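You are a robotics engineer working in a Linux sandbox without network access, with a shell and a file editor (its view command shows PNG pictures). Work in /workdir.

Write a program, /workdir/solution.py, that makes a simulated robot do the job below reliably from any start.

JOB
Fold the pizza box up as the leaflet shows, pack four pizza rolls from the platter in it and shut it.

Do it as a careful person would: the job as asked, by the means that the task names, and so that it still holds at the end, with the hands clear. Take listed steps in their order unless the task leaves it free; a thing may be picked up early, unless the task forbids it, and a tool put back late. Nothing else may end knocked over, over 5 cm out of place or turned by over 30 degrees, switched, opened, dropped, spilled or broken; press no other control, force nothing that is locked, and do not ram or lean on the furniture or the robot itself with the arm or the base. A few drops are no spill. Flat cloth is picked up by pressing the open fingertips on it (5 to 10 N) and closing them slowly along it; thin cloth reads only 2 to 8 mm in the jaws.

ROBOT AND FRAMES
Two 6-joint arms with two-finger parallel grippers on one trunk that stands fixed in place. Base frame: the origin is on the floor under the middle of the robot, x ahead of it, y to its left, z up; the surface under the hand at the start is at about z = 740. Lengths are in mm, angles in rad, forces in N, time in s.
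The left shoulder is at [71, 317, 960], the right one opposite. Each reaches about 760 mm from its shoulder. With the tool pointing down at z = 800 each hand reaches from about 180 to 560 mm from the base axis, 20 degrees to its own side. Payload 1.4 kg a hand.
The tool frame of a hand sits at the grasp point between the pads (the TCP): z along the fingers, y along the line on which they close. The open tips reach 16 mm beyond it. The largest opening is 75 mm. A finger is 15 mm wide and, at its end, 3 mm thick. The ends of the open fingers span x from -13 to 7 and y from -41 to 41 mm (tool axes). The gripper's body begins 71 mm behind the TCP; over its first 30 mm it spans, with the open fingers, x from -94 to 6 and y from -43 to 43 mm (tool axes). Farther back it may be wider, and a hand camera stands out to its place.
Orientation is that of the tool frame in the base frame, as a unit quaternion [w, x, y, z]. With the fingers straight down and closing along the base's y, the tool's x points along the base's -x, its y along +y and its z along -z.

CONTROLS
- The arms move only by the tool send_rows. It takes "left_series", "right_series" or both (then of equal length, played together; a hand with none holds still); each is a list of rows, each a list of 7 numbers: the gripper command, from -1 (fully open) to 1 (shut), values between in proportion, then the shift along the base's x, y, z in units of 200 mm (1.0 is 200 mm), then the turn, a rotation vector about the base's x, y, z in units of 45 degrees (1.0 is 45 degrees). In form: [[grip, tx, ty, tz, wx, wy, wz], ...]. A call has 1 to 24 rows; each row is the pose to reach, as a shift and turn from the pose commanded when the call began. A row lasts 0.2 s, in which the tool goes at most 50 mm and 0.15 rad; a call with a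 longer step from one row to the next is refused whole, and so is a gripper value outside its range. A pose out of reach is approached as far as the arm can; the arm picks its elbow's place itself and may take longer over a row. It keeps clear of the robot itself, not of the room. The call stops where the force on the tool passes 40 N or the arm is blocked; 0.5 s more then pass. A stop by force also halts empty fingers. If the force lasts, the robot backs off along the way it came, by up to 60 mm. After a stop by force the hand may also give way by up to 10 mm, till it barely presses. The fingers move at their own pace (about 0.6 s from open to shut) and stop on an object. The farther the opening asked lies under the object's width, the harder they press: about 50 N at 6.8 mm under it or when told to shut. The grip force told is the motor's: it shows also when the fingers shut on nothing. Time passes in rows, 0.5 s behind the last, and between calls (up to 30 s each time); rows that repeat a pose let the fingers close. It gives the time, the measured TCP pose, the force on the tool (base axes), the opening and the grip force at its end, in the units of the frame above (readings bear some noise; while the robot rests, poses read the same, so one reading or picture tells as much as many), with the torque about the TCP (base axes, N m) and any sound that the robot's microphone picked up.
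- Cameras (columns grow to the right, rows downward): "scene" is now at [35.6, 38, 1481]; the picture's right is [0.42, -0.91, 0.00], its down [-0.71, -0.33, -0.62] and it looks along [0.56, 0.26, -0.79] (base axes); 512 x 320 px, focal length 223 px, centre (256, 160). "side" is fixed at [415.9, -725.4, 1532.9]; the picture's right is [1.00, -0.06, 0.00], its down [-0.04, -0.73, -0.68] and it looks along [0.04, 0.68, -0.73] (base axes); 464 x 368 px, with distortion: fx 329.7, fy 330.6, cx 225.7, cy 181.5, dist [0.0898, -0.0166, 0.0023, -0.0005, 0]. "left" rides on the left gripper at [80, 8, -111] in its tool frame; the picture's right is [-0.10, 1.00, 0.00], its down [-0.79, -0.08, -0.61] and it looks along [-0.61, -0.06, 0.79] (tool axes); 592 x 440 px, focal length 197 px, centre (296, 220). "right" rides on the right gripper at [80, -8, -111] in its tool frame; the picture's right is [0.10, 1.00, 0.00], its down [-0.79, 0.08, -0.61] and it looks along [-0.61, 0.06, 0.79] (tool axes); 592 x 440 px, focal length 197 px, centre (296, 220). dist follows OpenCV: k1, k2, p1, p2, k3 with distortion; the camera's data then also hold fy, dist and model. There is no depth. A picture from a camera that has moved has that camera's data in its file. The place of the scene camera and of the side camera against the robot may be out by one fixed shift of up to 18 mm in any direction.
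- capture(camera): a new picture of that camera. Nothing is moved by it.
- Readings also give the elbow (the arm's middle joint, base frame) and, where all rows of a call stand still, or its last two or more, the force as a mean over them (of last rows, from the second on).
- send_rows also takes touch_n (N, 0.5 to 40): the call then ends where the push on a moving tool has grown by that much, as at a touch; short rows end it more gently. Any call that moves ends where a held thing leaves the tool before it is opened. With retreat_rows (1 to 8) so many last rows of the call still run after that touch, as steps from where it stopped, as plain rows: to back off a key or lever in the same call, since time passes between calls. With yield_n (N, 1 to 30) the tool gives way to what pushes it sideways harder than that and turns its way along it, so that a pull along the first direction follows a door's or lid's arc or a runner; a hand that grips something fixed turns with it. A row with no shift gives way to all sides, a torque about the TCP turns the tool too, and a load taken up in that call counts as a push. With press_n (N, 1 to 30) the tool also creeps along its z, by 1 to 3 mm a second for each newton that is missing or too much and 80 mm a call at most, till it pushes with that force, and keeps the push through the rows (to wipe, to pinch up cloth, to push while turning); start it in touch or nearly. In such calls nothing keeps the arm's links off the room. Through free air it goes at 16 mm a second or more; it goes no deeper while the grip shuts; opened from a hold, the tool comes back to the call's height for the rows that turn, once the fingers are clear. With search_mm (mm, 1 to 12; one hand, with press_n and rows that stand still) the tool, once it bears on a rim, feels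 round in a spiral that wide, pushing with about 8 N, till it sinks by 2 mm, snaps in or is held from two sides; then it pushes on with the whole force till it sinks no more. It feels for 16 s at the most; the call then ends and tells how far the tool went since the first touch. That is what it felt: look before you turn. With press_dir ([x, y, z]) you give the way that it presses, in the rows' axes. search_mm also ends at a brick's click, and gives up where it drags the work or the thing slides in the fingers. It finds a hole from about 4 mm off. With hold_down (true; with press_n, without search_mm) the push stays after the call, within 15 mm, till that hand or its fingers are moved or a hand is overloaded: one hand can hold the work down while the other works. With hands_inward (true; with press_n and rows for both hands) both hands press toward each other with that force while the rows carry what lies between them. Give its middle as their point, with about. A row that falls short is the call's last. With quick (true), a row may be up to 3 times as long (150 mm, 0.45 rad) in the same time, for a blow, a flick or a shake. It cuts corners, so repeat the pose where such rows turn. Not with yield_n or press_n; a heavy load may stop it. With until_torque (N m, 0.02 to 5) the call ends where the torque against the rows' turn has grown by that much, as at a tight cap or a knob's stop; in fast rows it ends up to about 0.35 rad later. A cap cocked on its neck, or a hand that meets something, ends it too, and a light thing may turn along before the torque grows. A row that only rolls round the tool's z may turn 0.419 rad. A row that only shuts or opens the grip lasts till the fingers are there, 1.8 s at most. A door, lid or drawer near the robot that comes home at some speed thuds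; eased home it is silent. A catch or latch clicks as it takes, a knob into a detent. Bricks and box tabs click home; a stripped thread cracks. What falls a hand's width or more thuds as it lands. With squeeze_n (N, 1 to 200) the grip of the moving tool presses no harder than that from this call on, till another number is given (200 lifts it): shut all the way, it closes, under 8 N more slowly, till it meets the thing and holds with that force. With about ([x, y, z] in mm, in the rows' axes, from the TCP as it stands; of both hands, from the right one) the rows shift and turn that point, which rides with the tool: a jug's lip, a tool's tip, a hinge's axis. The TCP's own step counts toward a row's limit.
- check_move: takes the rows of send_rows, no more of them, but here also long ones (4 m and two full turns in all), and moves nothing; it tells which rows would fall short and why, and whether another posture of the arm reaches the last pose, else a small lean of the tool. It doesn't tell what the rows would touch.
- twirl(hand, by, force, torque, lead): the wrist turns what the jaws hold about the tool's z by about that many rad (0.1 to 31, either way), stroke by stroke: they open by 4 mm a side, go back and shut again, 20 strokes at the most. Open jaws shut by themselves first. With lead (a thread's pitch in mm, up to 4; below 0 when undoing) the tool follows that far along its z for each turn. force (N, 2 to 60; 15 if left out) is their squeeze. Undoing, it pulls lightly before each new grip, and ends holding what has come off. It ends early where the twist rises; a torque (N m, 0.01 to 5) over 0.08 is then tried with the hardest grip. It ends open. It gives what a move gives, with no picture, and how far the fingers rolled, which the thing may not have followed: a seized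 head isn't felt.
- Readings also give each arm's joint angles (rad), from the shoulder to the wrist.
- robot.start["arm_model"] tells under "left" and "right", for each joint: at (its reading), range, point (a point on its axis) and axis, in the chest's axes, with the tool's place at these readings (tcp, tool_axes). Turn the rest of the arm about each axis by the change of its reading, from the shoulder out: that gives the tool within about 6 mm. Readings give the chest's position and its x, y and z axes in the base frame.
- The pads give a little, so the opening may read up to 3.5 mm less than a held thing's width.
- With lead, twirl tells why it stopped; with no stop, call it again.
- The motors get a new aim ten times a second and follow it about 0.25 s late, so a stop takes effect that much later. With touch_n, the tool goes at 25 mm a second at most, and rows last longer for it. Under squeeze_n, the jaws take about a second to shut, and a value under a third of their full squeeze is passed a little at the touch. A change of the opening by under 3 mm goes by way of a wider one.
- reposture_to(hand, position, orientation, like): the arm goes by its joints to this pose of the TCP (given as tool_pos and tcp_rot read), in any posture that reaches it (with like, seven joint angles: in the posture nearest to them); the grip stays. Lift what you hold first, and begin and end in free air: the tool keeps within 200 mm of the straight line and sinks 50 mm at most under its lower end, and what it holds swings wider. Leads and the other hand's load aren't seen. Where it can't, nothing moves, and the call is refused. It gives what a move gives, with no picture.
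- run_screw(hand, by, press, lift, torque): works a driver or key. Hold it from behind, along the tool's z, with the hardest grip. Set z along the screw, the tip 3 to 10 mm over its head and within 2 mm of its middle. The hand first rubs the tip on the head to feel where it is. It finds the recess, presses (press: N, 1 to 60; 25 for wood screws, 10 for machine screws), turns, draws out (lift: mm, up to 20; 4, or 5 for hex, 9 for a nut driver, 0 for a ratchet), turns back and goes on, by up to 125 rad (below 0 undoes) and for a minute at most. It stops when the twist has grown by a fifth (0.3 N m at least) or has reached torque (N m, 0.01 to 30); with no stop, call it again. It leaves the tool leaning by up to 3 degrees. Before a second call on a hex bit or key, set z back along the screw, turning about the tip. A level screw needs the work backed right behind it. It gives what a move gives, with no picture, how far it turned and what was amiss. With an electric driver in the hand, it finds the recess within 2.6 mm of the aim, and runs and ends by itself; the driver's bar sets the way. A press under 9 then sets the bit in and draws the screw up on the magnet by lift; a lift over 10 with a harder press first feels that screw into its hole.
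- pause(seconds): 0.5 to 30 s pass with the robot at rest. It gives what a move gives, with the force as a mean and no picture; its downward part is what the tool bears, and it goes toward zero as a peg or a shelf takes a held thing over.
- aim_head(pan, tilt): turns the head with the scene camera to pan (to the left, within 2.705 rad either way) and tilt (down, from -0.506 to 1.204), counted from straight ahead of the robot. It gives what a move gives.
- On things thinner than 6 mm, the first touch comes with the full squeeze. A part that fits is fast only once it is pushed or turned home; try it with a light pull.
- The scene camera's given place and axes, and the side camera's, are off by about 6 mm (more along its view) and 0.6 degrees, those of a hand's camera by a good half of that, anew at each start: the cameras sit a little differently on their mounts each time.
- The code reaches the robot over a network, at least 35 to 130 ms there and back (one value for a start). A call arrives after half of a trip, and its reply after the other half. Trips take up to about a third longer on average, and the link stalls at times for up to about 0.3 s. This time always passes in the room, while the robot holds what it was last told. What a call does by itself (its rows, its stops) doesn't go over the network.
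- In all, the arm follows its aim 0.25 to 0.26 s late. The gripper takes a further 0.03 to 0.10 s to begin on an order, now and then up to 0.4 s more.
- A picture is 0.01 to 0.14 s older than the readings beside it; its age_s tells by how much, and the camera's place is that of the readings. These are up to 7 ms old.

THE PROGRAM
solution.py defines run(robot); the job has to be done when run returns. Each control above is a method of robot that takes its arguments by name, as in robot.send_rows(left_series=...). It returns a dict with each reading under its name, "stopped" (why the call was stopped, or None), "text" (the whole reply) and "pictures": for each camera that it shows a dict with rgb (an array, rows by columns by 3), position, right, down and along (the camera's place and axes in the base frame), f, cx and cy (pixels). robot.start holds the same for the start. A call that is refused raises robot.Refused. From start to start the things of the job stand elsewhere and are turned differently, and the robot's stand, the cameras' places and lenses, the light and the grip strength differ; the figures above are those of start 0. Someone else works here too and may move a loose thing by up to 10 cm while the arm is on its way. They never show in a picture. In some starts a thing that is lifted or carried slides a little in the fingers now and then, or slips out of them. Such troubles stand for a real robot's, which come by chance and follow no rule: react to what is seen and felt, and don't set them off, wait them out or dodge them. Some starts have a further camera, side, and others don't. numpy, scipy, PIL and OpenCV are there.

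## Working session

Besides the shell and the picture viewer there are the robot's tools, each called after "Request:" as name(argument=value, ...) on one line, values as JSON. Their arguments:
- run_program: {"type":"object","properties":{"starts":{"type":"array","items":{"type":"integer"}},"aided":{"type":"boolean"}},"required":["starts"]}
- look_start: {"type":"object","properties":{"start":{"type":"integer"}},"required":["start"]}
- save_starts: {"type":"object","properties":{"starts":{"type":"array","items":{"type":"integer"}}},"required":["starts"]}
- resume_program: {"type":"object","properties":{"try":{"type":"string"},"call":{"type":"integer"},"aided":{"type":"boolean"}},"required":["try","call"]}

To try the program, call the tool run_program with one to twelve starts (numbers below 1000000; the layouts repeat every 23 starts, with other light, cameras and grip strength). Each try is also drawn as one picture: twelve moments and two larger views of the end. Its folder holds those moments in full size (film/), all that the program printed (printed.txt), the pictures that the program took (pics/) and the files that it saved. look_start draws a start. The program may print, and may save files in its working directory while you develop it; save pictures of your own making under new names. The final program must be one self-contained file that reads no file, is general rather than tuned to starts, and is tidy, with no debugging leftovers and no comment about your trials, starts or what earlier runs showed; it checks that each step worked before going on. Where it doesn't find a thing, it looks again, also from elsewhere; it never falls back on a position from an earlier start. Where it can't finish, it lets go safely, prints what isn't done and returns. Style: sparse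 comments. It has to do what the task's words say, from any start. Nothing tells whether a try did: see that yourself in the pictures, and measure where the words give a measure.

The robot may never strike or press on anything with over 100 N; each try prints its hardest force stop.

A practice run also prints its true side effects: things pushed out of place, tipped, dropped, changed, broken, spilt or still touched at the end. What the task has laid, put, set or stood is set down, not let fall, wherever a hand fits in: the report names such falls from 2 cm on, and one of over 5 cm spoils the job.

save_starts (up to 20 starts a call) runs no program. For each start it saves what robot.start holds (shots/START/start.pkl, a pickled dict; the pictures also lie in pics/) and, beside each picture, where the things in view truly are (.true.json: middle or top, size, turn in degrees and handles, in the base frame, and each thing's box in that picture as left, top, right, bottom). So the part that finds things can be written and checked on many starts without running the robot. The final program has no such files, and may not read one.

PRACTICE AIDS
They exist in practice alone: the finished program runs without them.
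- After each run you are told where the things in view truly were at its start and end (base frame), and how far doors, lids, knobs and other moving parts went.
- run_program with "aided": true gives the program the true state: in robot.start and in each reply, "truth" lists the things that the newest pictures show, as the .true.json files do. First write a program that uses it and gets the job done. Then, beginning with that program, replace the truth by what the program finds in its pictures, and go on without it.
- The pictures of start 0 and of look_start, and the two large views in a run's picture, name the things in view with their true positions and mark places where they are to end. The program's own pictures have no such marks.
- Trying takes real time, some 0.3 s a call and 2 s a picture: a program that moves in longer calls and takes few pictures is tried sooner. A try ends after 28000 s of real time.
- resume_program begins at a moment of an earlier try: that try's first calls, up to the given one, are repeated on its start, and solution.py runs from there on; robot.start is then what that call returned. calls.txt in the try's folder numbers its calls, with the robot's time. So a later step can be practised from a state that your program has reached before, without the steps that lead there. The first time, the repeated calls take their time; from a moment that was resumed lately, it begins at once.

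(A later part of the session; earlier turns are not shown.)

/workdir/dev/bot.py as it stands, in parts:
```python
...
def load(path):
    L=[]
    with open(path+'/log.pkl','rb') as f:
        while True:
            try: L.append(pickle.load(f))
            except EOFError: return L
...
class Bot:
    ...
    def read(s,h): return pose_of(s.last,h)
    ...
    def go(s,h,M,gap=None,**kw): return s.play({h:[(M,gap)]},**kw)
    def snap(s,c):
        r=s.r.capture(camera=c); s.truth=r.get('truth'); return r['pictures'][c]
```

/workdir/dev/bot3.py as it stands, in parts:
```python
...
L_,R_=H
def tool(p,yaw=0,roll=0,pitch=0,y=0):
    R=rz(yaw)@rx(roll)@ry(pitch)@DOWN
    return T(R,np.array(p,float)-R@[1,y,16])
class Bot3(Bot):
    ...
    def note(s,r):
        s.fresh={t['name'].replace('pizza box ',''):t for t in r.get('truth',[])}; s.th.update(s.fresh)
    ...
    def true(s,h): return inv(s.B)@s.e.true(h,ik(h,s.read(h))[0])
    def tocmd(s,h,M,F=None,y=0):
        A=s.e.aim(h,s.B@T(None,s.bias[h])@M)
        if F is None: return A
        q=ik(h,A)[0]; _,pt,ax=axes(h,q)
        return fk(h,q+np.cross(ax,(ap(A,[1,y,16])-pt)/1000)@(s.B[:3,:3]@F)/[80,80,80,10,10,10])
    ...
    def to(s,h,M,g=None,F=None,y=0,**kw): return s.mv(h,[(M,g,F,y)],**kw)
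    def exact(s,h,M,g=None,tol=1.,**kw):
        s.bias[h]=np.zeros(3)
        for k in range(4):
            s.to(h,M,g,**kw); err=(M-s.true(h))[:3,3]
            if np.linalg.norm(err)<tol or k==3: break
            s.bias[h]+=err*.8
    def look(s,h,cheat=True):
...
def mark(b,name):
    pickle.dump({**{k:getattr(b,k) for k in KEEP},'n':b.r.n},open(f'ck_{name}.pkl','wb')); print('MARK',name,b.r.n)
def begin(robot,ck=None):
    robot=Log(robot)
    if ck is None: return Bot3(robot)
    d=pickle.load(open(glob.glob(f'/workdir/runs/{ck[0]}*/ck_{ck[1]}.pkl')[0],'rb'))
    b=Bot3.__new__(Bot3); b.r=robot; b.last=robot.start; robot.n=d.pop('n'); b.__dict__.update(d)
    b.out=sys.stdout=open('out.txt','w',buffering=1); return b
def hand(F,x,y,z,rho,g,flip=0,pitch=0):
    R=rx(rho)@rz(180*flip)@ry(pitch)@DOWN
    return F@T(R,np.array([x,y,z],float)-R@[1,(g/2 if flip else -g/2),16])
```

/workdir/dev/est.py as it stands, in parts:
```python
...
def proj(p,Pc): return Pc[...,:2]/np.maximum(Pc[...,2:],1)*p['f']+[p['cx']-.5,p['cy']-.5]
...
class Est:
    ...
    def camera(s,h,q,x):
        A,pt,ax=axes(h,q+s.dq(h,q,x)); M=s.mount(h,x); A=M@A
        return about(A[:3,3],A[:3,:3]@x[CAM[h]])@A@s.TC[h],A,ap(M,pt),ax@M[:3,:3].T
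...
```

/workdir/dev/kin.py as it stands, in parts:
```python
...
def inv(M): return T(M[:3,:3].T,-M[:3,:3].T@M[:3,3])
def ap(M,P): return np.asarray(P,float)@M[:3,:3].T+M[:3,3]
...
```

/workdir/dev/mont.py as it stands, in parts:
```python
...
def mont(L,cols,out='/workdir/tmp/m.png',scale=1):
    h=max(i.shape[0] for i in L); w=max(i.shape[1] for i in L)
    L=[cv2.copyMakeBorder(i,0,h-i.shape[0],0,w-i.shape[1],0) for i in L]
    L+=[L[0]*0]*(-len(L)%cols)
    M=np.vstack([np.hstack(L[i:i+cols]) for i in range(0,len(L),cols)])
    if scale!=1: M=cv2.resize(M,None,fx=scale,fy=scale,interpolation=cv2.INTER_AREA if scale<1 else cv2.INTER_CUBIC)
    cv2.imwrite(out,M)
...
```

```bash
cd /workdir; cut -c1-150 runs/016*/out.txt | grep -v look | head -60; cut -c1-150 runs/017*/out.txt | grep -v look
```

```text
hover t12.9 in[ -0.  -22.5   9. ] out[52.5  6.2] g75.0/0.1 F[0.7 0.4 0.6] a0.0 [390.0, -195.0, 741.0] 0
z t15.4 in[  0.2 -23.4   1.7] out[51.5 -1.2] g75.0/0.1 F[ 4.8  0.8 24.2] a0.1 [390.0, -195.0, 741.0] 0
g t17.2 in[  0.1 -22.7   0.7] out[41.8 -2.6] g64.6/14.0 F[ 9.8  0.2 23.6] a1.1 [389.0, -195.0, 741.0] 0
ro0 62.4 t18.0 in[  0.  -22.    0.8] out[42.6 -0.2] g64.6/13.9 F[ 6.3  0.1 23.2] a3.8 [389.0, -195.0, 741.0] 0
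ro3 62.4 t18.8 in[  0.5 -22.9   0.8] out[41.6  2.7] g64.5/12.9 F[ 9.3  0.  24.4] a7.6 [389.0, -195.0, 741.0] 0
ro6 62.4 t19.6 in[  0.9 -23.8   0.9] out[40.2  6.1] g64.2/11.5 F[ 8.4 -0.1 24.1] a12.0 [389.0, -195.0, 741.0] 0
ro10 62.4 t20.4 in[  1.6 -24.5   0.9] out[38.6  9.8] g63.8/10.2 F[ 7.9  0.7 25.2] a16.8 [389.0, -195.0, 741.0] 0
ro15 59.2 t21.8 in[  1.9 -22.9   0.6] out[33.4 13.5] g57.8/0.0 F[ 5.5 -0.1 25.9] a1.8 [388.0, -195.0, 741.0] 0
open t23.6 in[ -0.9 -13.4   5.1] out[44.  20.9] g59.5/0.1 F[-1.5 -0.7  6. ] a1.8 [388.0, -195.0, 741.0] 0
open t25.9 in[ -1.  -22.8  48.3] out[37.  48.4] g59.8/0.1 F[-9.2 -3.   1.5] a1.8 [388.0, -195.0, 741.0] 0
wait t31.4 in[ -1.3 -22.3  48.5] out[37.5 48.6] g59.8/0.1 F[-2.   0.3 -0.8] a1.8 [388.0, -195.0, 741.0] 0
hover t36.3 in[ -0.2 -21.4   9.7] out[53.4  6.8] g74.8/0.1 F[ 0.  -0.6  0.5] a1.8 [388.0, -195.0, 741.0] 0
z t38.7 in[ -2.2 -22.5   1.4] out[52.2 -1.7] g74.7/0.0 F[ 0.9  0.2 25.8] a1.8 [388.0, -196.0, 741.0] 0
g t40.4 in[ -1.2 -22.9   0.9] out[42.4 -2.7] g65.4/14.2 F[ 9.3  1.1 24.7] a2.0 [389.0, -195.0, 741.0] 0
ro20 59.2 t42.1 in[  1.6 -24.   -1.2] out[31.4 16.1] g58.0/0.2 F[ 6.6  1.  25.7] a5.0 [387.0, -195.0, 741.0] 0
open t43.6 in[ -0.7 -15.4   5.1] out[40.2 25.3] g59.2/0.0 F[-1.6  0.2  7.8] a5.0 [387.0, -195.0, 741.0] 0
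open t45.6 in[  0.6 -20.7  49. ] out[38.5 49.1] g59.2/0.0 F[-7.7 -2.2  0.1] a5.0 [387.0, -195.0, 741.0] 0
wait t51.2 in[  0.7 -20.2  49.3] out[39.  49.5] g59.2/0.0 F[-2.7 -0.8  0.9] a5.0 [387.0, -195.0, 741.0] 0
hover t56.1 in[  0.2 -22.4   8.7] out[52.6  5.8] g75.0/0.0 F[-3.1 -0.6  1.8] a5.0 [387.0, -195.0, 741.0] 0
z t58.5 in[ -0.5 -21.8   1.3] out[53.  -1.6] g74.8/0.1 F[ 3.   0.6 24.1] a5.0 [387.0, -195.0, 741.0] 0
g t60.1 in[ -0.5 -22.6   0.7] out[41.3 -3.2] g64.0/11.3 F[ 4.1  0.2 23.9] a5.3 [387.0, -195.0, 741.0] 0
ro0 62.2 t61.0 in[ -0.6 -21.5   0.5] out[42.3 -0.6] g63.8/10.3 F[ 7.6  0.  24.7] a8.6 [387.0, -195.0, 741.0] 0
ro3 62.2 t61.8 in[ -0.1 -22.5   0.8] out[41.1  2.5] g63.6/9.4 F[ 7.7  1.6 24.4] a12.2 [387.0, -195.0, 741.0] 0
ro6 62.2 t62.6 in[  0.5 -23.6   0.8] out[39.6  5.7] g63.4/7.3 F[ 6.9  1.3 25.4] a16.5 [387.0, -196.0, 741.0] 0
ro10 59.0 t64.0 in[  0.8 -24.2   0.9] out[37.9  9.9] g62.7/17.8 F[ 5.9  0.  25.5] a21.8 [387.0, -196.0, 741.0] 0
ro15 59.0 t64.8 in[  1.5 -25.    0.5] out[35.4 14.3] g61.9/13.3 F[ 7.2  1.  26.2] a28.5 [387.0, -196.0, 741.0] 0
ro20 55.8 t66.1 in[  1.9 -24.4  -1.5] out[29.6 15. ] g56.5/3.1 F[ 6.5  0.3 25.2] a31.5 [384.0, -196.0, 741.0] 0
   > 68.0 ['stopped in row 1 (right hand): the arm was blocked (hand on something outside); the commanded pose is now the measured one']
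ro25 55.8 t68.0 in[ 1.9 -9.4  7.7] out[40.6 31.6] g55.4/0.1 F[0.9 1.2 1.4] a11.9 [385.0, -196.0, 741.0] 0
open t69.5 in[  1.5 -15.6   4.5] out[38.9 29.1] g59.8/0.2 F[-2.9 -1.  11.7] a11.9 [384.0, -196.0, 741.0] 0
open t71.5 in[  0.9 -37.5  38.6] out[22.7 34.6] g60.3/0.0 F[-7.9 -2.   1.1] a11.9 [379.0, -197.0, 741.0] 0
wait t77.1 in[  0.6 -36.9  38.8] out[23.2 34.9] g60.3/0.1 F[-2.4 -0.7  0.7] a11.9 [379.0, -197.0, 741.0] 0
hover t11.7 in[ -0.1 -11.2   9.8] out[55.7  7.1] g67.0/0.1 F[-2.  -0.6  0.1] a0.0 [390.0, -195.0, 741.0] 0
z t13.3 in[ -1.7 -11.4   1.5] out[55.5 -1. ] g66.9/0.2 F[ 3.6 -0.1 24.7] a0.1 [390.0, -195.0, 741.0] 0
g t14.7 in[ -0.5 -13.9   0.5] out[44.3 -2.8] g58.2/11.5 F[ 3.1 -0.4 22.9] a0.3 [390.0, -195.0, 741.0] 0
ro5 t15.7 in[  0.3 -14.7   0.6] out[43.1  5. ] g57.9/9.5 F[ 5.9  0.5 24.6] a9.9 [390.0, -195.0, 741.0] 0
ro15 t17.3 in[  1.8 -17.4   0.7] out[38. 14.] g57.0/12.2 F[ 3.9  0.1 24.6] a22.0 [390.0, -195.0, 741.0] 0
   > 19.3 ['stopped in row 2 (right hand): the arm was blocked (hand on something outside); the commanded pose is now the measured one']
ro25 t19.3 in[ 3.  -2.6  6.8] out[31.8 23.3] g38.2/0.1 F[-2.7 -2.2  2.2] a11.2 [390.0, -195.0, 741.0] 0
light t20.4 in[-0.4 -2.   5.2] out[15.3 13.3] g19.1/0.1 F[ 3.6 -0.3  1.2] a11.2 [391.0, -195.0, 741.0] 0
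open t21.7 in[-1.6 -4.7  5. ] out[57.5 36.2] g69.6/0.1 F[ 0.9 -0.5  4.6] a11.2 [390.0, -195.0, 741.0] 0
open t23.2 in[ -2.2 -30.7  44.7] out[39.3 42.6] g70.0/0.0 F[-7.4 -2.6  0.8] a11.2 [388.0, -195.0, 742.0] 0
wait t28.8 in[ -2.2 -30.2  44.9] out[39.8 42.8] g70.0/0.1 F[-1.6 -0.6 -1. ] a11.2 [388.0, -195.0, 742.0] 0
hover t32.8 in[ -0.5 -11.7  10.1] out[54.1  5.4] g66.0/0.1 F[-2.8 -1.3  0.5] a10.3 [386.0, -195.0, 741.0] 0
z t34.4 in[ -1.5 -11.5   3.1] out[53.7 -1.9] g65.4/0.1 F[-7.1 -0.9 24.4] a10.3 [386.0, -195.0, 741.0] 0
g t36.4 in[-1.5 -5.9  0.3] out[47.5 -3.3] g53.5/5.8 F[ 3.1  1.1 24.1] a10.3 [387.0, -195.0, 741.0] 0
ro5 t38.0 in[-1.3 -7.4  0.6] out[39.2  2.8] g46.6/15.3 F[ 3.9  0.8 24. ] a11.6 [386.0, -195.0, 741.0] 0
ro15 t39.0 in[-0.1 -9.3  0.1] out[35.9 10.4] g46.4/13.6 F[ 5.5  1.7 25.3] a22.2 [386.0, -195.0, 741.0] 0
   > 40.5 ['stopped in row 2 (right hand): the arm was blocked (hand on something outside); the commanded pose is now the measured one']
ro25 t40.5 in[1.6 2.9 6.2] out[40.5 23.6] g41.5/0.0 F[-2.9 -1.5  2.2] a11.0 [386.0, -195.0, 741.0] 0
light t41.5 in[0.5 3.6 5.7] out[26.6 16.2] g25.3/0.0 F[5.3 1.7 3.2] a11.0 [387.0, -195.0, 741.0] 0
open t42.8 in[-0.6 -2.7  5. ] out[60.6 34.4] g69.8/0.0 F[-0.1 -0.8  4.7] a11.0 [386.0, -195.0, 741.0] 0
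open t44.2 in[  0.5 -23.5  47.8] out[46.4 44.4] g70.0/0.1 F[-6.  -2.1 -0.6] a11.0 [384.0, -195.0, 741.0] 0
wait t49.8 in[  0.4 -23.   47.8] out[47.  44.7] g70.0/0.1 F[-1.8 -1.2 -0.2] a11.0 [384.0, -195.0, 741.0] 0
hover t54.7 in[ -1.  -11.5  12. ] out[54.4  6.6] g66.1/0.0 F[-3.5 -1.1 -0.1] a9.9 [382.0, -196.0, 742.0] 0
z t56.3 in[ -1.9 -11.8   3.3] out[53.5 -2.2] g65.5/0.1 F[-5.6 -1.3 24.3] a9.9 [382.0, -196.0, 742.0] 0
g t57.8 in[-1.2 -3.5  0.2] out[49.3 -3.4] g52.9/2.7 F[ 5.6  1.  23.9] a9.9 [384.0, -196.0, 741.0] 0
ro5 t58.9 in[-0.5 -4.7  0.5] out[41.  3.] g45.8/11.7 F[ 7.4  0.6 22.8] a13.2 [385.0, -196.0, 741.0] 0
ro15 t59.9 in[ 0.7 -6.3 -0.1] out[37.9 10.2] g45.4/10.7 F[ 7.  -0.7 24.4] a23.6 [385.0, -196.0, 741.0] 0
   > 61.4 ['stopped in row 2 (right hand): the arm was blocked (hand on something outside); the commanded pose is now the measured one']
ro25 t61.4 in[2.  9.1 9. ] out[46.6 27.2] g41.7/0.1 F[ 0.9  1.  -0.1] a12.0 [385.0, -197.0, 741.0] 0
light t62.8 in[-1.5  0.4  4.9] out[18.  12.4] g19.1/0.1 F[4.4 1.1 1.9] a12.0 [383.0, -197.0, 741.0] 0
open t64.2 in[-4.  -7.1  4.6] out[56.5 32.9] g69.6/0.0 F[-0.1 -0.4  5.4] a12.0 [376.0, -197.0, 741.0] 0
open t65.6 in[ -1.3 -26.4  49. ] out[43.3 45. ] g69.8/0.2 F[-1.6 -0.2  1.1] a12.0 [373.0, -197.0, 741.0] 0
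wait t71.2 in[ -2.  -24.9  49.3] out[44.8 45.4] g69.8/0.1 F[-1.6  0.   0.9] a12.0 [373.0, -197.0, 741.0] 0
hover t75.8 in[-1.7 -9.2 11.1] out[57.3  4.3] g66.8/0.0 F[-2.7 -1.6  0.6] a10.5 [371.0, -199.0, 741.0] 0
z t77.4 in[-2.8 -8.7  5.1] out[57.1 -1.7] g66.1/0.1 F[-7.2 -2.4 25.3] a10.5 [371.0, -199.0, 741.0] 0
g t78.9 in[-1.5 -2.6  1.6] out[53.  -3.4] g55.9/0.1 F[-0.2 -0.8 24.5] a9.0 [371.0, -198.0, 741.0] 0
ro5 t80.3 in[-1.   0.3  0.1] out[34.9  0.8] g34.6/0.0 F[ 1.1 -1.5 23.9] a4.2 [373.0, -197.0, 747.0] 4
light t82.0 in[-2.2 11.5  4.5] out[16.1  4.7] g4.6/0.1 F[-1.1 -1.3  5.4] a4.3 [375.0, -197.0, 743.0] 1
open t83.4 in[ -3.2 -12.    4.1] out[57.6  5.4] g69.6/0.0 F[1.  1.7 4.8] a1.6 [387.0, -192.0, 741.0] 0
open t85.2 in[ -3.8 -18.9  49.8] out[50.8 45.6] g69.8/0.0 F[-6.  -2.   0.8] a9.1 [387.0, -192.0, 741.0] 0
wait t90.8 in[ -3.9 -18.3  49.9] out[51.4 46. ] g69.8/0.1 F[-2.  -0.6 -0.1] a9.1 [387.0, -192.0, 741.0] 0
```

```bash
cd /workdir; cat > dev/exp.py <<'E'
from bot3 import *
def run(robot):
    b=begin(robot,('020','k1')); robot=b.r
    R=R_; X=-50; F=T(rz(180),[0,-91.6,0])@T(None,[0,0,0]); X=50; name='left side'; FL=1
    def st(tag):
        b.note(b.last); M=inv(F)@b.true(R); g=b.last['right_finger_gap']; k=-1 if FL else 1; i,o=ap(M,[[1,-k*g/2,16],[1,k*g/2,16]]); a=b.th[name]['now']
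        print(f"{tag} t{b.last['t']} in{i} out{o[1:]} ro{np.degrees(np.arctan2(M[1,2],-M[2,2])):.0f} g{g}/{b.last['right_finger_force']} F{np.array(b.last['right_force'])} T{np.array(b.last['right_wrist_torque'])*100} a{a}",b.th['pizza box']['centre'],b.th['pizza box']['tilt'])
    w=48.4; a0=16.4; lam=5
    def outer(a,h,ro,g,off=0):
        E=w*np.array([np.cos(rad(a)),np.sin(rad(a))])+1.5*np.array([np.sin(rad(a)),1-np.cos(rad(a))])
        p=E+h*np.array([np.sin(rad(ro)),-np.cos(rad(ro))])+off*np.array([np.cos(rad(ro)),np.sin(rad(ro))])
        return hand(F,X,p[0],p[1],ro,-g,FL),g
    h=13
    print(ik(R,b.tocmd(R,outer(a0,h,-lam,45,4)[0]))[1])
    b.to(R,*outer(a0,-20,-lam,45,4)); b.look(R)
    b.exact(R,*outer(a0,h-2,-lam,45,4)); st('pre')
    for a in (16.4,25,35,47,60,75):
        m=rad(90-lam-a); g=h*np.tan(m)+3/np.cos(m)
        b.to(R,*outer(a,h,-lam,g),step=8); st(f'a{a} g{g:.0f}')
    b.to(R,outer(85,h,-lam,3)[0],0); st('shut'); b.snap(R)
    b.to(R,*outer(85,h,-lam,10,2)); st('loose'); b.to(R,*outer(85,32,-lam,10,2),step=10); st('deep')
    b.to(R,outer(85,32,-lam,3)[0],0); st('shut'); mark(b,'grip')
    for a in (100,120,135,150,135,120,100,85):
        b.to(R,outer(a,32,a-90,3)[0],0,step=6); st(f'a{a}')
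    b.to(R,*outer(80,32,-5,40,15)); st('open')
    b.to(R,*outer(80,-20,-5,40,15)); st('open'); b.look(R); mark(b,'far')
E
```

```text
(no output)
```

Request:
resume_program(try="020_start12", call=57, aided=true)

```text
start 12: the program ran to its end; ended at 94 s after 28 calls; force stops 0; side effects: none; picture: runs/022_start12/film.png
truly, at the start (base frame, mm): pizza box middle [390.0, -195.0, 741.0], turned -178.0 degrees; pizza roll middle [379.0, 193.0, 754.0], turned -41.0 degrees; pizza box inside top [390.0, -197.0, 743.0], turned -178.0 degrees; pizza roll middle [506.0, 207.0, 754.0], turned -161.0 degrees; pizza roll middle [441.0, 264.0, 754.0], turned 119.0 degrees; pizza roll middle [444.0, 136.0, 754.0], turned 39.0 degrees; pizza box right front ear middle [270.0, -76.0, 741.0], turned to -0.0 degrees (shut 90.0, open 0.0); pizza box wall top middle [385.0, -47.0, 741.0], turned to -0.0 degrees (shut 90.0, open 0.0); pizza box front wall middle [386.0, -74.0, 741.0], turned to -0.0 degrees (shut 90.0, open 0.0); pizza box inner wall middle [384.0, -20.0, 741.0], turned to 0.0 degrees (shut 90.0, open 0.0); pizza box right side middle [274.0, -199.0, 741.0], turned to 0.0 degrees (shut 90.0, open 0.0); platter middle [443.0, 200.0, 745.0], turned -41.0 degrees; pizza box left front ear middle [501.0, -69.0, 741.0], turned to -0.0 degrees (shut 90.0, open 0.0); pizza box right back ear middle [278.0, -319.0, 741.0], turned to 0.0 degrees (shut 90.0, open 0.0); pizza box left side middle [505.0, -192.0, 741.0], turned to 0.0 degrees (shut 90.0, open 0.0); pizza box back wall middle [394.0, -316.0, 741.0], turned to -0.0 degrees (shut 90.0, open 0.0)
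truly, at the end (base frame, mm): pizza box middle [388.0, -187.0, 741.0], turned -179.0 degrees; pizza roll middle [379.0, 193.0, 754.0], turned -41.0 degrees; pizza box inside top [388.0, -188.0, 743.0], turned -179.0 degrees; pizza roll middle [506.0, 207.0, 754.0], turned -161.0 degrees; pizza roll middle [441.0, 264.0, 754.0], turned 119.0 degrees; pizza roll middle [444.0, 136.0, 754.0], turned 39.0 degrees; pizza box left side middle [502.0, -184.0, 751.0], turned to 24.1 degrees (shut 90.0, open 0.0); pizza box left back ear middle [504.0, -305.0, 751.0], turned to 0.1 degrees (shut 90.0, open 0.0); pizza box back wall middle [390.0, -307.0, 742.0], turned to 0.0 degrees (shut 90.0, open 0.0); pizza box left front ear middle [499.0, -62.0, 751.0], turned to 0.0 degrees (shut 90.0, open 0.0); pizza box left lid wing middle [499.0, -424.0, 742.0], turned to 0.2 degrees (shut 90.0, open 0.0); pizza box front wall middle [386.0, -66.0, 742.0], turned to 0.0 degrees (shut 90.0, open 0.0); pizza box lid middle [393.0, -423.0, 742.0], turned to -0.0 degrees (shut 90.0, open 0.0); pizza box wall top middle [385.0, -38.0, 742.0], turned to 0.0 degrees (shut 90.0, open 0.0); pizza box right side middle [272.0, -189.0, 742.0], turned to 0.3 degrees (shut 90.0, open 0.0); pizza box right back ear middle [275.0, -309.0, 742.0], turned to 0.2 degrees (shut 90.0, open 0.0)
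truly, parts that move: pizza box right front ear turns from 90 (shut) to 0 (open) degrees: -0 at the start, -0 to -0 on the way, -0 at the end; pizza box wall top turns from 90 (shut) to 0 (open) degrees: -0 at the start, -0 to -0 on the way, 0 at the end; pizza box front wall turns from 90 (shut) to 0 (open) degrees: -0 at the start, -0 to 0.2 on the way, 0 at the end; pizza box inner wall turns from 90 (shut) to 0 (open) degrees: 0 at the start, 0 to 0 on the way, -0 at the end; pizza box right side turns from 90 (shut) to 0 (open) degrees: 0 at the start, 0 to 0.3 on the way, 0.3 at the end; pizza box left front ear turns from 90 (shut) to 0 (open) degrees: -0 at the start, -0 to -0 on the way, 0 at the end; pizza box right back ear turns from 90 (shut) to 0 (open) degrees: 0 at the start, 0 to 0.2 on the way, 0.2 at the end; pizza box left side turns from 90 (shut) to 0 (open) degrees: 0 at the start, 0 to 66.5 on the way, 24.1 at the end
```

```bash
cd /workdir; cat $(ls -d runs/* | tail -1)/out.txt
```

```text
0.2453518736798105
look 7 right (195, 0.89, 0.9) [-0.9 -0.3  0.3]
pre t71.6 in[51.3  0.8  8.3] out[45.   1.4] ro-9 g44.7/0.1 F[-4.7 -2.1  3.9] T[  4. -10.  -4.] a15.4 [398.0, -192.0, 741.0] 0
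a16.4 g41 t72.9 in[51.1  4.   7.7] out[45.   1.3] ro-9 g41.5/0.0 F[ 2.3 -0.6  4.9] T[ 10. -10.  -2.] a15.4 [398.0, -192.0, 741.0] 0
a25 g29 t73.7 in[50.4 12.4  8.5] out[41.3  4.2] ro-9 g29.2/3.7 F[-9.4 -2.1  3.5] T[ 0.  4. -2.] a18.4 [396.0, -191.0, 741.0] 0
a35 g20 t74.5 in[49.2 17.6 14.8] out[38.5 11.8] ro-8 g21.1/4.4 F[ 2.7 -0.5  1.9] T[-8. 16. -5.] a27.1 [395.0, -191.0, 741.0] 0
a47 g14 t75.5 in[49.2 18.5 18.8] out[34.7 16.4] ro-8 g16.3/14.9 F[ 1.5 -1.   2.3] T[-2. 21.  4.] a33.6 [394.0, -191.0, 741.0] 0
a60 g9 t76.5 in[49.  17.3 27.5] out[27.5 26.1] ro-8 g10.3/18.0 F[-3.1 -1.8  2.4] T[-6. 22.  2.] a48.4 [395.0, -190.0, 741.0] 0
a75 g5 t77.6 in[49.3 11.5 32.8] out[18.4 31.9] ro-7 g7.0/21.2 F[ 5.2 -0.1  3.5] T[ 1. 22.  1.] a60.0 [393.0, -190.0, 741.0] 0
shut t78.4 in[48.1  5.  33.6] out[11.7 32.8] ro-7 g6.8/20.2 F[8.1 1.2 1.8] T[-7. 25. -1.] a61.0 [386.0, -190.0, 741.0] 0
loose t79.8 in[47.4 -2.6 30. ] out[ 8.  28.4] ro-8 g10.7/5.2 F[-0.1 -1.1  0.9] T[-7.  8. -2.] a46.0 [373.0, -189.0, 743.0] 1
deep t80.8 in[47.1  0.6 23.5] out[12.3 22.1] ro-7 g11.8/11.2 F[ 1.5 -0.2  7.1] T[ 2. 17.  1.] a38.9 [373.0, -189.0, 741.0] 0
shut t81.7 in[47.2 -2.6 31. ] out[ 4.3 30. ] ro-8 g7.0/47.0 F[2.5 0.4 9.3] T[14. 32. 11.] a52.6 [373.0, -189.0, 741.0] 0
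MARK grip 74
a100 t82.9 in[ 47.7 -10.2  35.1] out[-3.2 35.8] ro6 g7.0/46.6 F[ 0.1 -0.9 15.8] T[33. 65. 10.] a66.5 [373.0, -189.0, 741.0] 0
   > 84.5 ['stopped in row 3 (right hand): the held thing left the tool; the commanded pose is now the measured one']
a120 t84.5 in[48.5  4.  22.1] out[ 4.  22.1] ro30 g0.0/39.8 F[-3.5  0.   0.7] T[  1. -10.  -7.] a24.1 [367.0, -188.0, 741.0] 0
a135 t85.8 in[44.9  0.7 18.6] out[ 0.7 18.6] ro45 g0.0/39.4 F[ 1.9 -0.3  3.5] T[ 8. 13. -1.] a24.0 [367.0, -188.0, 741.0] 0
a150 t87.1 in[45.5  0.1 16.4] out[ 0.1 16.4] ro61 g0.0/40.0 F[0.5 1.4 4.3] T[  2.   3. -10.] a23.0 [367.0, -188.0, 741.0] 0
a135 t88.4 in[45.2 -0.2 16.3] out[-0.2 16.3] ro45 g0.0/40.1 F[-1.4 -0.4 -4.1] T[ 1. -9. -5.] a21.3 [367.0, -188.0, 741.0] 0
a120 t89.6 in[45.3  1.2 16.7] out[ 1.2 16.7] ro30 g0.0/39.6 F[ 0.8  1.8 -0.4] T[-2. -4. -5.] a21.1 [368.0, -188.0, 741.0] 0
a100 t90.8 in[44.4  6.3 20.2] out[ 6.3 20.2] ro10 g0.0/40.1 F[ 3.   1.4 -1.5] T[-2. -3. -1.] a23.8 [370.0, -187.0, 742.0] 0
a85 t92.0 in[44.6  9.3 21.3] out[ 9.3 21.3] ro-5 g0.0/40.2 F[-10.7  -1.7   2.5] T[-3. -4. -5.] a23.9 [372.0, -187.0, 741.0] 0
open t93.1 in[ 44.4 -11.3  23.9] out[28.4 19.9] ro-6 g39.9/0.0 F[-9.4 -2.2  2.8] T[ 1. -3.  4.] a20.5 [388.0, -187.0, 741.0] 0
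open t94.1 in[44.4 -4.9 69. ] out[34.9 65.2] ro-5 g40.0/0.1 F[-0.1  0.5 -2.9] T[ 0. -8.  1.] a24.1 [388.0, -187.0, 741.0] 0
look 8 right (255, 0.92, 0.8) [ 0.   0.4 -0.8]
MARK far 85
```

```bash
cd /workdir; cat > dev/exp.py <<'E'
from bot3 import *
def run(robot):
    b=begin(robot,('022','far')); robot=b.r
    R=R_; F=T(rz(180),[0,-91.6,0]); X=50; name='left side'; FL=1
    def st(tag):
        b.note(b.last); M=inv(F)@b.true(R); g=b.last['right_finger_gap']; k=-1 if FL else 1; i,o=ap(M,[[1,-k*g/2,16],[1,k*g/2,16]]); a=b.th[name]['now']
        print(f"{tag} t{b.last['t']} out{o[1:]} ro{np.degrees(np.arctan2(M[1,2],-M[2,2])):.0f} g{g}/{b.last['right_finger_force']} F{np.array(b.last['right_force'])} T{b.last['right_wrist_torque'][1]} a{a}",b.th['pizza box']['centre'],b.th['pizza box']['tilt']); return a
    w=48.4; lam=8
    def outer(a,h,ro,g,off=0):
        E=w*np.array([np.cos(rad(a)),np.sin(rad(a))])+1.5*np.array([np.sin(rad(a)),1-np.cos(rad(a))])
        p=E+h*np.array([np.sin(rad(ro)),-np.cos(rad(ro))])+off*np.array([np.cos(rad(ro)),np.sin(rad(ro))])
        return hand(F,X,p[0],p[1],ro,-g,FL),g
    def gap(a,h,ro):
        m=rad(90+ro-a); return h*np.tan(m)+3/np.cos(m)
    for top in (90,120,150):
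        a0=b.th[name]['now']; h=min(32,w*np.sin(rad(a0))-2); g0=min(70,gap(a0,h,-lam)+12)
        b.to(R,*outer(a0,-10,-lam,g0,5)); b.exact(R,*outer(a0,h-1,-lam,g0,5)); st(f'pre h{h:.0f}')
        A=np.linspace(a0,90-lam-8,5)
        for a in A: b.to(R,*outer(a,h,-lam,gap(a,h,-lam)),step=8); st(f'a{a:.0f}')
        b.to(R,outer(90-lam-6,h,-lam,3)[0],0); st('shut')
        U=list(np.arange(90,top+1,15))
        for a in U: b.to(R,outer(a-8,h,a-90,3)[0],0,step=6); st(f'a{a}')
        b.last=robot.pause(seconds=5); st('held')
        for a in U[::-1][1:]: b.to(R,outer(a-6,h,a-90,3)[0],0,step=6); st(f'a{a}')
        for a in (70,55,40):
            b.to(R,*outer(a,h,-lam,gap(a,h,-lam)+2),step=8); st(f'a{a:.0f}')
        b.to(R,*outer(30,h*.6,-lam,70,6),step=8); st('open')
        b.to(R,*outer(40,-30,-lam,70,6)); st('open'); b.look(R); mark(b,f'top{top}')
E
```

```text
(no output)
```

Request:
resume_program(try="022_start12", call=85, aided=true)

```text
start 12: the program ran to its end; ended at 187 s after 67 calls; force stops 0; side effects: none; picture: runs/023_start12/film.png
truly, at the start (base frame, mm): pizza box middle [390.0, -195.0, 741.0], turned -178.0 degrees; pizza roll middle [379.0, 193.0, 754.0], turned -41.0 degrees; pizza box inside top [390.0, -197.0, 743.0], turned -178.0 degrees; pizza roll middle [506.0, 207.0, 754.0], turned -161.0 degrees; pizza roll middle [441.0, 264.0, 754.0], turned 119.0 degrees; pizza roll middle [444.0, 136.0, 754.0], turned 39.0 degrees; pizza box right front ear middle [270.0, -76.0, 741.0], turned to -0.0 degrees (shut 90.0, open 0.0); pizza box wall top middle [385.0, -47.0, 741.0], turned to -0.0 degrees (shut 90.0, open 0.0); pizza box front wall middle [386.0, -74.0, 741.0], turned to -0.0 degrees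 (shut 90.0, open 0.0); pizza box inner wall middle [384.0, -20.0, 741.0], turned to 0.0 degrees (shut 90.0, open 0.0); pizza box right side middle [274.0, -199.0, 741.0], turned to 0.0 degrees (shut 90.0, open 0.0); platter middle [443.0, 200.0, 745.0], turned -41.0 degrees; pizza box left front ear middle [501.0, -69.0, 741.0], turned to -0.0 degrees (shut 90.0, open 0.0); pizza box right back ear middle [278.0, -319.0, 741.0], turned to 0.0 degrees (shut 90.0, open 0.0); pizza box left side middle [505.0, -192.0, 741.0], turned to 0.0 degrees (shut 90.0, open 0.0); pizza box back wall middle [394.0, -316.0, 741.0], turned to -0.0 degrees (shut 90.0, open 0.0)
truly, at the end (base frame, mm): pizza box middle [369.0, -189.0, 742.0], turned -178.0 degrees; pizza roll middle [379.0, 193.0, 754.0], turned -41.0 degrees; pizza box inside top [369.0, -191.0, 743.0], turned -178.0 degrees; pizza roll middle [506.0, 207.0, 754.0], turned -161.0 degrees; pizza roll middle [441.0, 264.0, 754.0], turned 119.0 degrees; pizza roll middle [444.0, 136.0, 754.0], turned 39.0 degrees; pizza box left side middle [462.0, -186.0, 766.0], turned to 85.4 degrees (shut 90.0, open 0.0); pizza box left back ear middle [471.0, -305.0, 765.0], turned to -9.5 degrees (shut 90.0, open 0.0); pizza box back wall middle [373.0, -310.0, 742.0], turned to -0.1 degrees (shut 90.0, open 0.0); pizza box left front ear middle [462.0, -64.0, 765.0], turned to -9.3 degrees (shut 90.0, open 0.0); pizza box left lid wing middle [483.0, -425.0, 742.0], turned to 0.1 degrees (shut 90.0, open 0.0); pizza box front wall middle [364.0, -69.0, 742.0], turned to 0.3 degrees (shut 90.0, open 0.0); pizza box lid middle [377.0, -425.0, 741.0], turned to 0.1 degrees (shut 90.0, open 0.0); pizza box wall top middle [363.0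, -41.0, 742.0], turned to -0.0 degrees (shut 90.0, open 0.0); pizza box right side middle [253.0, -193.0, 742.0], turned to 1.3 degrees (shut 90.0, open 0.0); pizza box right back ear middle [258.0, -314.0, 742.0], turned to 0.3 degrees (shut 90.0, open 0.0)
truly, parts that move: pizza box right front ear turns from 90 (shut) to 0 (open) degrees: -0 at the start, -0 to -0 on the way, -0 at the end; pizza box wall top turns from 90 (shut) to 0 (open) degrees: -0 at the start, -0 to -0 on the way, -0 at the end; pizza box front wall turns from 90 (shut) to 0 (open) degrees: -0 at the start, -0 to 0.3 on the way, 0.3 at the end; pizza box inner wall turns from 90 (shut) to 0 (open) degrees: 0 at the start, 0 to 0 on the way, -0 at the end; pizza box right side turns from 90 (shut) to 0 (open) degrees: 0 at the start, 0 to 4.3 on the way, 1.3 at the end; pizza box left front ear turns from 90 (shut) to 0 (open) degrees: -0 at the start, -23.4 to -0 on the way, -9.3 at the end; pizza box right back ear turns from 90 (shut) to 0 (open) degrees: 0 at the start, 0 to 0.3 on the way, 0.3 at the end; pizza box left side turns from 90 (shut) to 0 (open) degrees: 0 at the start, 0 to 146.2 on the way, 85.4 at the end
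```

```bash
cd /workdir; cat $(ls -d runs/* | tail -1)/out.txt
```

```text
pre h18 t98.8 out[45.8  1.5] ro-8 g46.0/0.1 F[-0.4 -0.6 -0.5] T-0.03 a24.1 [388.0, -187.0, 741.0] 0
a24 t100.1 out[40.1  2.6] ro-8 g34.0/0.6 F[-0.5 -0.4  0.5] T-0.03 a24.8 [387.0, -187.0, 741.0] 0
a37 t101.2 out[35.8 14.2] ro-8 g22.1/0.3 F[ 2.1  0.9 -0.1] T0.03 a34.8 [385.0, -187.0, 742.0] 0
a49 t102.2 out[28.7 18.6] ro-8 g15.3/1.8 F[-4.9 -0.2  0.8] T-0.01 a37.1 [379.0, -188.0, 742.0] 0
a62 t103.2 out[20.4 26.5] ro-8 g10.2/7.5 F[4.1 1.2 0. ] T0.14 a48.9 [377.0, -189.0, 741.0] 0
a74 t104.2 out[11.6 31.9] ro-9 g6.9/13.7 F[ 3.9  0.8 -0.1] T0.19 a59.5 [375.0, -190.0, 741.0] 0
shut t109.8 out[11.1 31.8] ro-8 g6.8/12.9 F[ 3.1  0.7 -0.3] T0.16 a59.8 [375.0, -190.0, 741.0] 0
a90 t110.9 out[ 8.3 34.9] ro-1 g6.9/13.5 F[5.9 1.3 1. ] T0.25 a66.7 [375.0, -190.0, 741.0] 0
held t116.5 out[ 8.1 34.5] ro-1 g6.9/13.4 F[1.6 0.2 2. ] T0.22 a66.7 [375.0, -190.0, 741.0] 0
a70 t118.0 out[14.3 31.5] ro-8 g7.9/0.1 F[-2.3  0.5 -0.3] T-0.01 a35.4 [360.0, -190.0, 742.0] 0
a55 t119.0 out[24.3 25.8] ro-8 g14.8/0.2 F[-3.4 -1.3  0.1] T-0.03 a32.7 [360.0, -190.0, 742.0] 0
a40 t120.0 out[32.9 19.5] ro-8 g21.9/0.4 F[-4.  -0.9  0.9] T-0.03 a26.3 [361.0, -190.0, 741.0] 0
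open t121.6 out[44.4 11.6] ro-9 g70.5/0.1 F[ 2.7  0.4 -1.8] T0.01 a26.9 [361.0, -190.0, 741.0] 0
open t122.6 out[45.9 59. ] ro-9 g70.5/0.2 F[-0.5  0.4 -0.9] T-0.03 a26.9 [361.0, -190.0, 741.0] 0
look 9 right (211, 0.89, 1.7) [-1.6 -0.3  0.1]
MARK top90 104
pre h20 t125.8 out[46.7  3.2] ro-8 g45.4/0.1 F[-0.5  0.1  1.8] T0.02 a26.9 [361.0, -190.0, 741.0] 0
a27 t126.7 out[40.1  3.1] ro-8 g33.4/0.5 F[-1.7 -1.   0.2] T-0.03 a26.8 [361.0, -190.0, 741.0] 0
a39 t127.5 out[36.5 13.8] ro-7 g22.5/0.2 F[-1.6  0.4  0.5] T0.0 a37.7 [360.0, -190.0, 741.0] 0
a50 t128.8 out[29.4 18.1] ro-8 g16.2/3.9 F[2.7 0.2 1.7] T0.07 a44.5 [357.0, -191.0, 741.0] 0
   > 129.9 ['stopped in row 1 (right hand): the held thing left the tool; the commanded pose is now the measured one']
a62 t129.9 out[20.6 25.5] ro-9 g14.1/2.3 F[-7.9 -2.   1.4] T0.0 a44.7 [348.0, -191.0, 744.0] 1
a74 t130.8 out[ 9. 31.] ro-8 g6.1/14.3 F[4.7 1.4 3. ] T0.26 a66.4 [349.0, -191.0, 741.0] 0
shut t136.4 out[ 8.6 30.8] ro-8 g6.0/14.4 F[-0.6  0.1  1.8] T0.18 a66.5 [349.0, -191.0, 741.0] 0
a90 t137.4 out[ 4.9 33.5] ro-1 g6.0/14.2 F[2.5 1.4 4.5] T0.35 a73.7 [349.0, -191.0, 741.0] 0
a105 t138.6 out[-2.5 36. ] ro14 g6.6/17.6 F[-0.5  0.7  7.6] T0.38 a86.6 [349.0, -191.0, 741.0] 0
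a120 t139.8 out[ 0.7 36. ] ro32 g6.0/14.9 F[0.3 1.1 3.8] T0.26 a106.8 [367.0, -191.0, 741.0] 0
held t145.4 out[-4.1 31.5] ro31 g1.9/51.7 F[-0.9  0.2  3.1] T0.15 a121.4 [374.0, -192.0, 741.0] 0
a105 t146.7 out[ 4.5 35. ] ro17 g1.9/52.2 F[-2.  -1.6  1.3] T-0.01 a107.3 [374.0, -191.0, 742.0] 0
a90 t147.9 out[13.6 35.8] ro2 g1.9/52.0 F[-4.1 -0.7  2.3] T-0.05 a92.3 [374.0, -190.0, 742.0] 0
a70 t148.9 out[18.  26.1] ro-7 g9.9/0.3 F[-7.5 -1.7  0.3] T-0.1 a72.1 [364.0, -191.0, 741.0] 0
a55 t149.9 out[27.2 19.7] ro-7 g15.9/0.0 F[-2.6 -0.9  0.5] T-0.04 a66.5 [364.0, -191.0, 742.0] 0
a40 t150.9 out[34.8 12.7] ro-8 g24.0/0.3 F[-4.2 -0.8  0.5] T0.02 a61.8 [365.0, -191.0, 741.0] 0
open t152.0 out[47.   6.6] ro-8 g70.3/0.0 F[ 5.1  1.9 -2.4] T-0.04 a61.8 [365.0, -191.0, 741.0] 0
open t153.0 out[48.3 54.6] ro-8 g70.3/0.0 F[-0.7  0.7 -0.6] T-0.08 a61.8 [365.0, -191.0, 741.0] 0
look 10 right (181, 0.77, 0.9) [ 0.5  0.3 -0.3]
MARK top120 125
pre h32 t157.9 out[24.4 11.5] ro-8 g26.7/0.0 F[ 0.6 -0.1  0.2] T-0.04 a61.8 [365.0, -191.0, 741.0] 0
a62 t159.3 out[19.8 13.3] ro-8 g14.7/0.1 F[-1.5 -1.2  0.3] T-0.05 a61.8 [365.0, -191.0, 741.0] 0
a65 t160.7 out[13.1 14. ] ro-9 g12.8/0.5 F[-6.8 -2.3  1.2] T0.09 a72.6 [368.0, -192.0, 742.0] 0
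a68 t162.0 out[15.2 13. ] ro-8 g10.7/0.1 F[ 1.6 -0.6 -0.9] T0.04 a67.9 [366.0, -192.0, 742.0] 0
a71 t163.3 out[12.7 13.8] ro-8 g8.8/0.0 F[ 1.6  0.5 -0.3] T0.04 a71.5 [366.0, -192.0, 742.0] 0
a74 t164.2 out[11.6 14.7] ro-8 g8.8/0.4 F[ 2.4 -0.1  0.1] T0.02 a71.3 [365.0, -192.0, 741.0] 0
shut t165.0 out[ 5.5 16. ] ro-8 g2.1/52.1 F[-0.7 -0.5 -0.1] T0.04 a81.5 [367.0, -192.0, 742.0] 0
a90 t166.0 out[ 4.9 16.2] ro-1 g2.1/51.8 F[4.  0.4 0.5] T0.14 a89.1 [367.0, -192.0, 742.0] 0
a105 t167.2 out[ 0.8 16.7] ro14 g2.1/51.9 F[4.1 0.3 0.3] T0.19 a104.2 [368.0, -192.0, 742.0] 0
a120 t168.4 out[-3.3 16.9] ro29 g2.1/52.0 F[1.8 0.3 0.2] T0.19 a118.7 [368.0, -191.0, 743.0] 1
a135 t169.8 out[-6.3 17.3] ro44 g2.1/52.1 F[ 1.4 -0.9  4.3] T0.29 a133.2 [369.0, -190.0, 744.0] 2
a150 t171.0 out[-8.  22.7] ro61 g3.4/51.7 F[ 0.2  0.5 11. ] T1.49 a142.7 [369.0, -190.0, 748.0] 4
held t176.6 out[-8.8 21.3] ro61 g2.2/51.5 F[-0.4 -0.8  5.8] T0.32 a146.2 [369.0, -190.0, 748.0] 4
a135 t177.8 out[-8.1 16.3] ro45 g2.1/52.4 F[-0.1  0.  -0.9] T0.05 a134.3 [367.0, -188.0, 744.0] 1
a120 t179.0 out[-4.6 16.2] ro30 g2.1/52.1 F[-2.1 -0.1  0.9] T-0.03 a120.0 [367.0, -188.0, 742.0] 0
a105 t180.2 out[ 0.5 19.8] ro15 g2.1/51.5 F[-4.3 -1.   1.2] T-0.02 a104.4 [368.0, -189.0, 743.0] 1
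a90 t181.4 out[ 5.3 19.1] ro1 g2.1/52.2 F[-1.1 -0.5 -0.2] T-0.05 a89.8 [369.0, -189.0, 743.0] 1
a70 t182.5 out[13.8 18. ] ro-7 g12.2/0.1 F[-6.4 -2.1  1.2] T-0.06 a85.7 [369.0, -189.0, 742.0] 0
a55 t183.5 out[24.8 11.9] ro-7 g22.1/0.1 F[-2.9  0.2  0. ] T0.0 a85.4 [369.0, -189.0, 742.0] 0
a40 t184.5 out[32.6  3. ] ro-8 g35.1/0.1 F[-3.   0.3  0.5] T0.0 a85.4 [369.0, -189.0, 742.0] 0
open t186.0 out[46.3  3.3] ro-8 g70.0/0.0 F[ 2.1  0.5 -0.7] T0.0 a85.4 [369.0, -189.0, 742.0] 0
open t187.1 out[47.1 59.2] ro-8 g70.0/0.0 F[-1.5 -0.5 -2.5] T-0.08 a85.4 [369.0, -189.0, 742.0] 0
look 11 right (198, 0.9, 1.0) [ 0.5  0.3 -0.2]
MARK top150 152
```

```bash
cd /workdir; cat > dev/exp.py <<'E'
from bot3 import *
def run(robot):
    b=begin(robot); robot=b.r
    b.to(R_,tool([-90,20,80],-30,-10),75); b.look(R_)
    b.to(R_,tool([-120,-40,70],-10,-15),75); b.look(R_)
    b.to(L_,tool([190,0,80],-170,0,-10),75); b.look(L_)
    ML=T(rz(-90)@ry(-95)@DOWN,[400,130,900])
    b.go(L_,ML,75); out=[]
    for yaw,g in((0,75),(90,75),(90,0),(-90,30),(45,30)):
        b.go(R_,T(rz(yaw)@DOWN,[400,-20,850]),g); b.go(R_,b.cmd[R_],g)
        p=b.snap(L_); q=lambda h:ik(h,b.read(h))[0]
        C=b.e.camera(L_,q(L_),b.e.x)[0]; out.append((p,inv(b.e.true(R_,q(R_)))@C))
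    pickle.dump(out,open('hand.pkl','wb'))
E
```

```text
(no output)
```

Request:
run_program(starts=[12], aided=true)

```text
start 12: the program crashed; ended at 7 s after 6 calls; force stops 0; side effects: none; picture: runs/024_start12/film.png
truly, at the start (base frame, mm): pizza box middle [390.0, -195.0, 741.0], turned -178.0 degrees; pizza roll middle [379.0, 193.0, 754.0], turned -41.0 degrees; pizza box inside top [390.0, -197.0, 743.0], turned -178.0 degrees; pizza roll middle [506.0, 207.0, 754.0], turned -161.0 degrees; pizza roll middle [441.0, 264.0, 754.0], turned 119.0 degrees; pizza roll middle [444.0, 136.0, 754.0], turned 39.0 degrees; pizza box right front ear middle [270.0, -76.0, 741.0], turned to -0.0 degrees (shut 90.0, open 0.0); pizza box wall top middle [385.0, -47.0, 741.0], turned to -0.0 degrees (shut 90.0, open 0.0); pizza box front wall middle [386.0, -74.0, 741.0], turned to -0.0 degrees (shut 90.0, open 0.0); pizza box inner wall middle [384.0, -20.0, 741.0], turned to 0.0 degrees (shut 90.0, open 0.0); pizza box right side middle [274.0, -199.0, 741.0], turned to 0.0 degrees (shut 90.0, open 0.0); platter middle [443.0, 200.0, 745.0], turned -41.0 degrees; pizza box left front ear middle [501.0, -69.0, 741.0], turned to -0.0 degrees (shut 90.0, open 0.0); pizza box right back ear middle [278.0, -319.0, 741.0], turned to 0.0 degrees (shut 90.0, open 0.0); pizza box left side middle [505.0, -192.0, 741.0], turned to 0.0 degrees (shut 90.0, open 0.0); pizza box back wall middle [394.0, -316.0, 741.0], turned to -0.0 degrees (shut 90.0, open 0.0)
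truly, at the end (base frame, mm): pizza box middle [390.0, -195.0, 741.0], turned -178.0 degrees; pizza roll middle [379.0, 193.0, 754.0], turned -41.0 degrees; pizza box inside top [390.0, -197.0, 743.0], turned -178.0 degrees; pizza roll middle [506.0, 207.0, 754.0], turned -161.0 degrees; pizza roll middle [441.0, 264.0, 754.0], turned 119.0 degrees; pizza roll middle [444.0, 136.0, 754.0], turned 39.0 degrees; pizza box back wall middle [394.0, -316.0, 741.0], turned to -0.0 degrees (shut 90.0, open 0.0); pizza box inner wall middle [384.0, -20.0, 741.0], turned to 0.0 degrees (shut 90.0, open 0.0); pizza box wall top middle [385.0, -47.0, 741.0], turned to -0.0 degrees (shut 90.0, open 0.0); pizza box left back ear middle [509.0, -312.0, 741.0], turned to 0.0 degrees (shut 90.0, open 0.0); pizza box front wall middle [386.0, -74.0, 741.0], turned to -0.0 degrees (shut 90.0, open 0.0); pizza box lid middle [397.0, -431.0, 741.0], turned to 0.0 degrees (shut 90.0, open 0.0); pizza box left lid wing middle [503.0, -431.0, 741.0], turned to 0.0 degrees (shut 90.0, open 0.0); pizza box left front ear middle [501.0, -69.0, 741.0], turned to -0.0 degrees (shut 90.0, open 0.0); pizza box left side middle [505.0, -192.0, 741.0], turned to 0.0 degrees (shut 90.0, open 0.0); pizza box right front ear middle [270.0, -76.0, 741.0], turned to -0.0 degrees (shut 90.0, open 0.0)
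truly, parts that move: pizza box right front ear turns from 90 (shut) to 0 (open) degrees: -0 at the start, -0 to -0 on the way, -0 at the end; pizza box wall top turns from 90 (shut) to 0 (open) degrees: -0 at the start, -0 to -0 on the way, -0 at the end; pizza box front wall turns from 90 (shut) to 0 (open) degrees: -0 at the start, -0 to -0 on the way, -0 at the end; pizza box inner wall turns from 90 (shut) to 0 (open) degrees: 0 at the start, 0 to 0 on the way, 0 at the end; pizza box right side turns from 90 (shut) to 0 (open) degrees: 0 at the start, 0 to 0 on the way, 0 at the end; pizza box left front ear turns from 90 (shut) to 0 (open) degrees: -0 at the start, -0 to -0 on the way, -0 at the end; pizza box right back ear turns from 90 (shut) to 0 (open) degrees: 0 at the start, 0 to 0 on the way, 0 at the end; pizza box left side turns from 90 (shut) to 0 (open) degrees: 0 at the start, 0 to 0 on the way, 0 at the end
Traceback (most recent call last):
  File "/workdir/dev/exp.py", line 8, in run
    b.go(L_,ML,75); out=[]
    ~~~~^^^^^^^^^^
  File "/workdir/dev/bot.py", line 56, in go
    def go(s,h,M,gap=None,**kw): return s.play({h:[(M,gap)]},**kw)
                                        ~~~~~~^^^^^^^^^^^^^^^^^^^^
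  File "/workdir/dev/bot.py", line 41, in play
    if m<0: raise RuntimeError(f'REACH {h} {m:.3f}')
            ^^^^^^^^^^^^^^^^^^^^^^^^^^^^^^^^^^^^^^^^
RuntimeError: REACH left -1.467
```

```bash
cd /workdir; d=$(ls -d runs/* | tail -1); cat $d/out.txt; cat > tmp/hand.py <<'E'
import sys,pickle,glob; sys.path.insert(0,'/workdir/dev')
from est import *; from mont import mont
out=pickle.load(open(sorted(glob.glob('runs/*/hand.pkl'))[-1],'rb')); L=[]
for k,(p,C) in enumerate(out[:3]):
    print(C[:3,3].round())
    U,Z=np.meshgrid(np.arange(-130,110,.5),np.arange(-260,40,.5))
    P=np.stack([U,0*U+np.sign(C[1,3])*39,Z],-1) if k==0 else np.stack([0*U,U,Z],-1)
    u=proj(p,ap(inv(C),P)); im=cv2.remap(p['rgb'][...,::-1],*np.float32(u.transpose(2,0,1)),cv2.INTER_CUBIC)
    im=np.uint8(255*(im/255)**.6)
    for v in range(-120,110,20): cv2.line(im,((v+130)*2,0),((v+130)*2,600),(0,0,255) if v==0 else(0,200,200),1); cv2.putText(im,str(v),((v+130)*2-12,595),0,.33,(255,0,0))
    for v in range(-240,40,20): cv2.line(im,(0,(v+260)*2),(480,(v+260)*2),(0,0,255) if v==0 else(0,200,200),1); cv2.putText(im,str(v),(0,(v+260)*2),0,.33,(255,0,0))
    L.append(im)
mont(L,3)
E
python3 tmp/hand.py
```

```text
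look 1 right (296, 0.96, 3.4) [ 4.  -7.   3.8]
look 2 right (276, 0.98, 3.6) [-3.1  1.9 -0.3]
look 3 left (194, 0.96, 0.2) [ 3.2 -2.7 -0.6]Traceback (most recent call last):
  File "/workdir/tmp/hand.py", line 3, in <module>
    out=pickle.load(open(sorted(glob.glob('runs/*/hand.pkl'))[-1],'rb')); L=[]
                         ~~~~~~~~~~~~~~~~~~~~~~~~~~~~~~~~~~~~^^^^
IndexError: list index out of range
```

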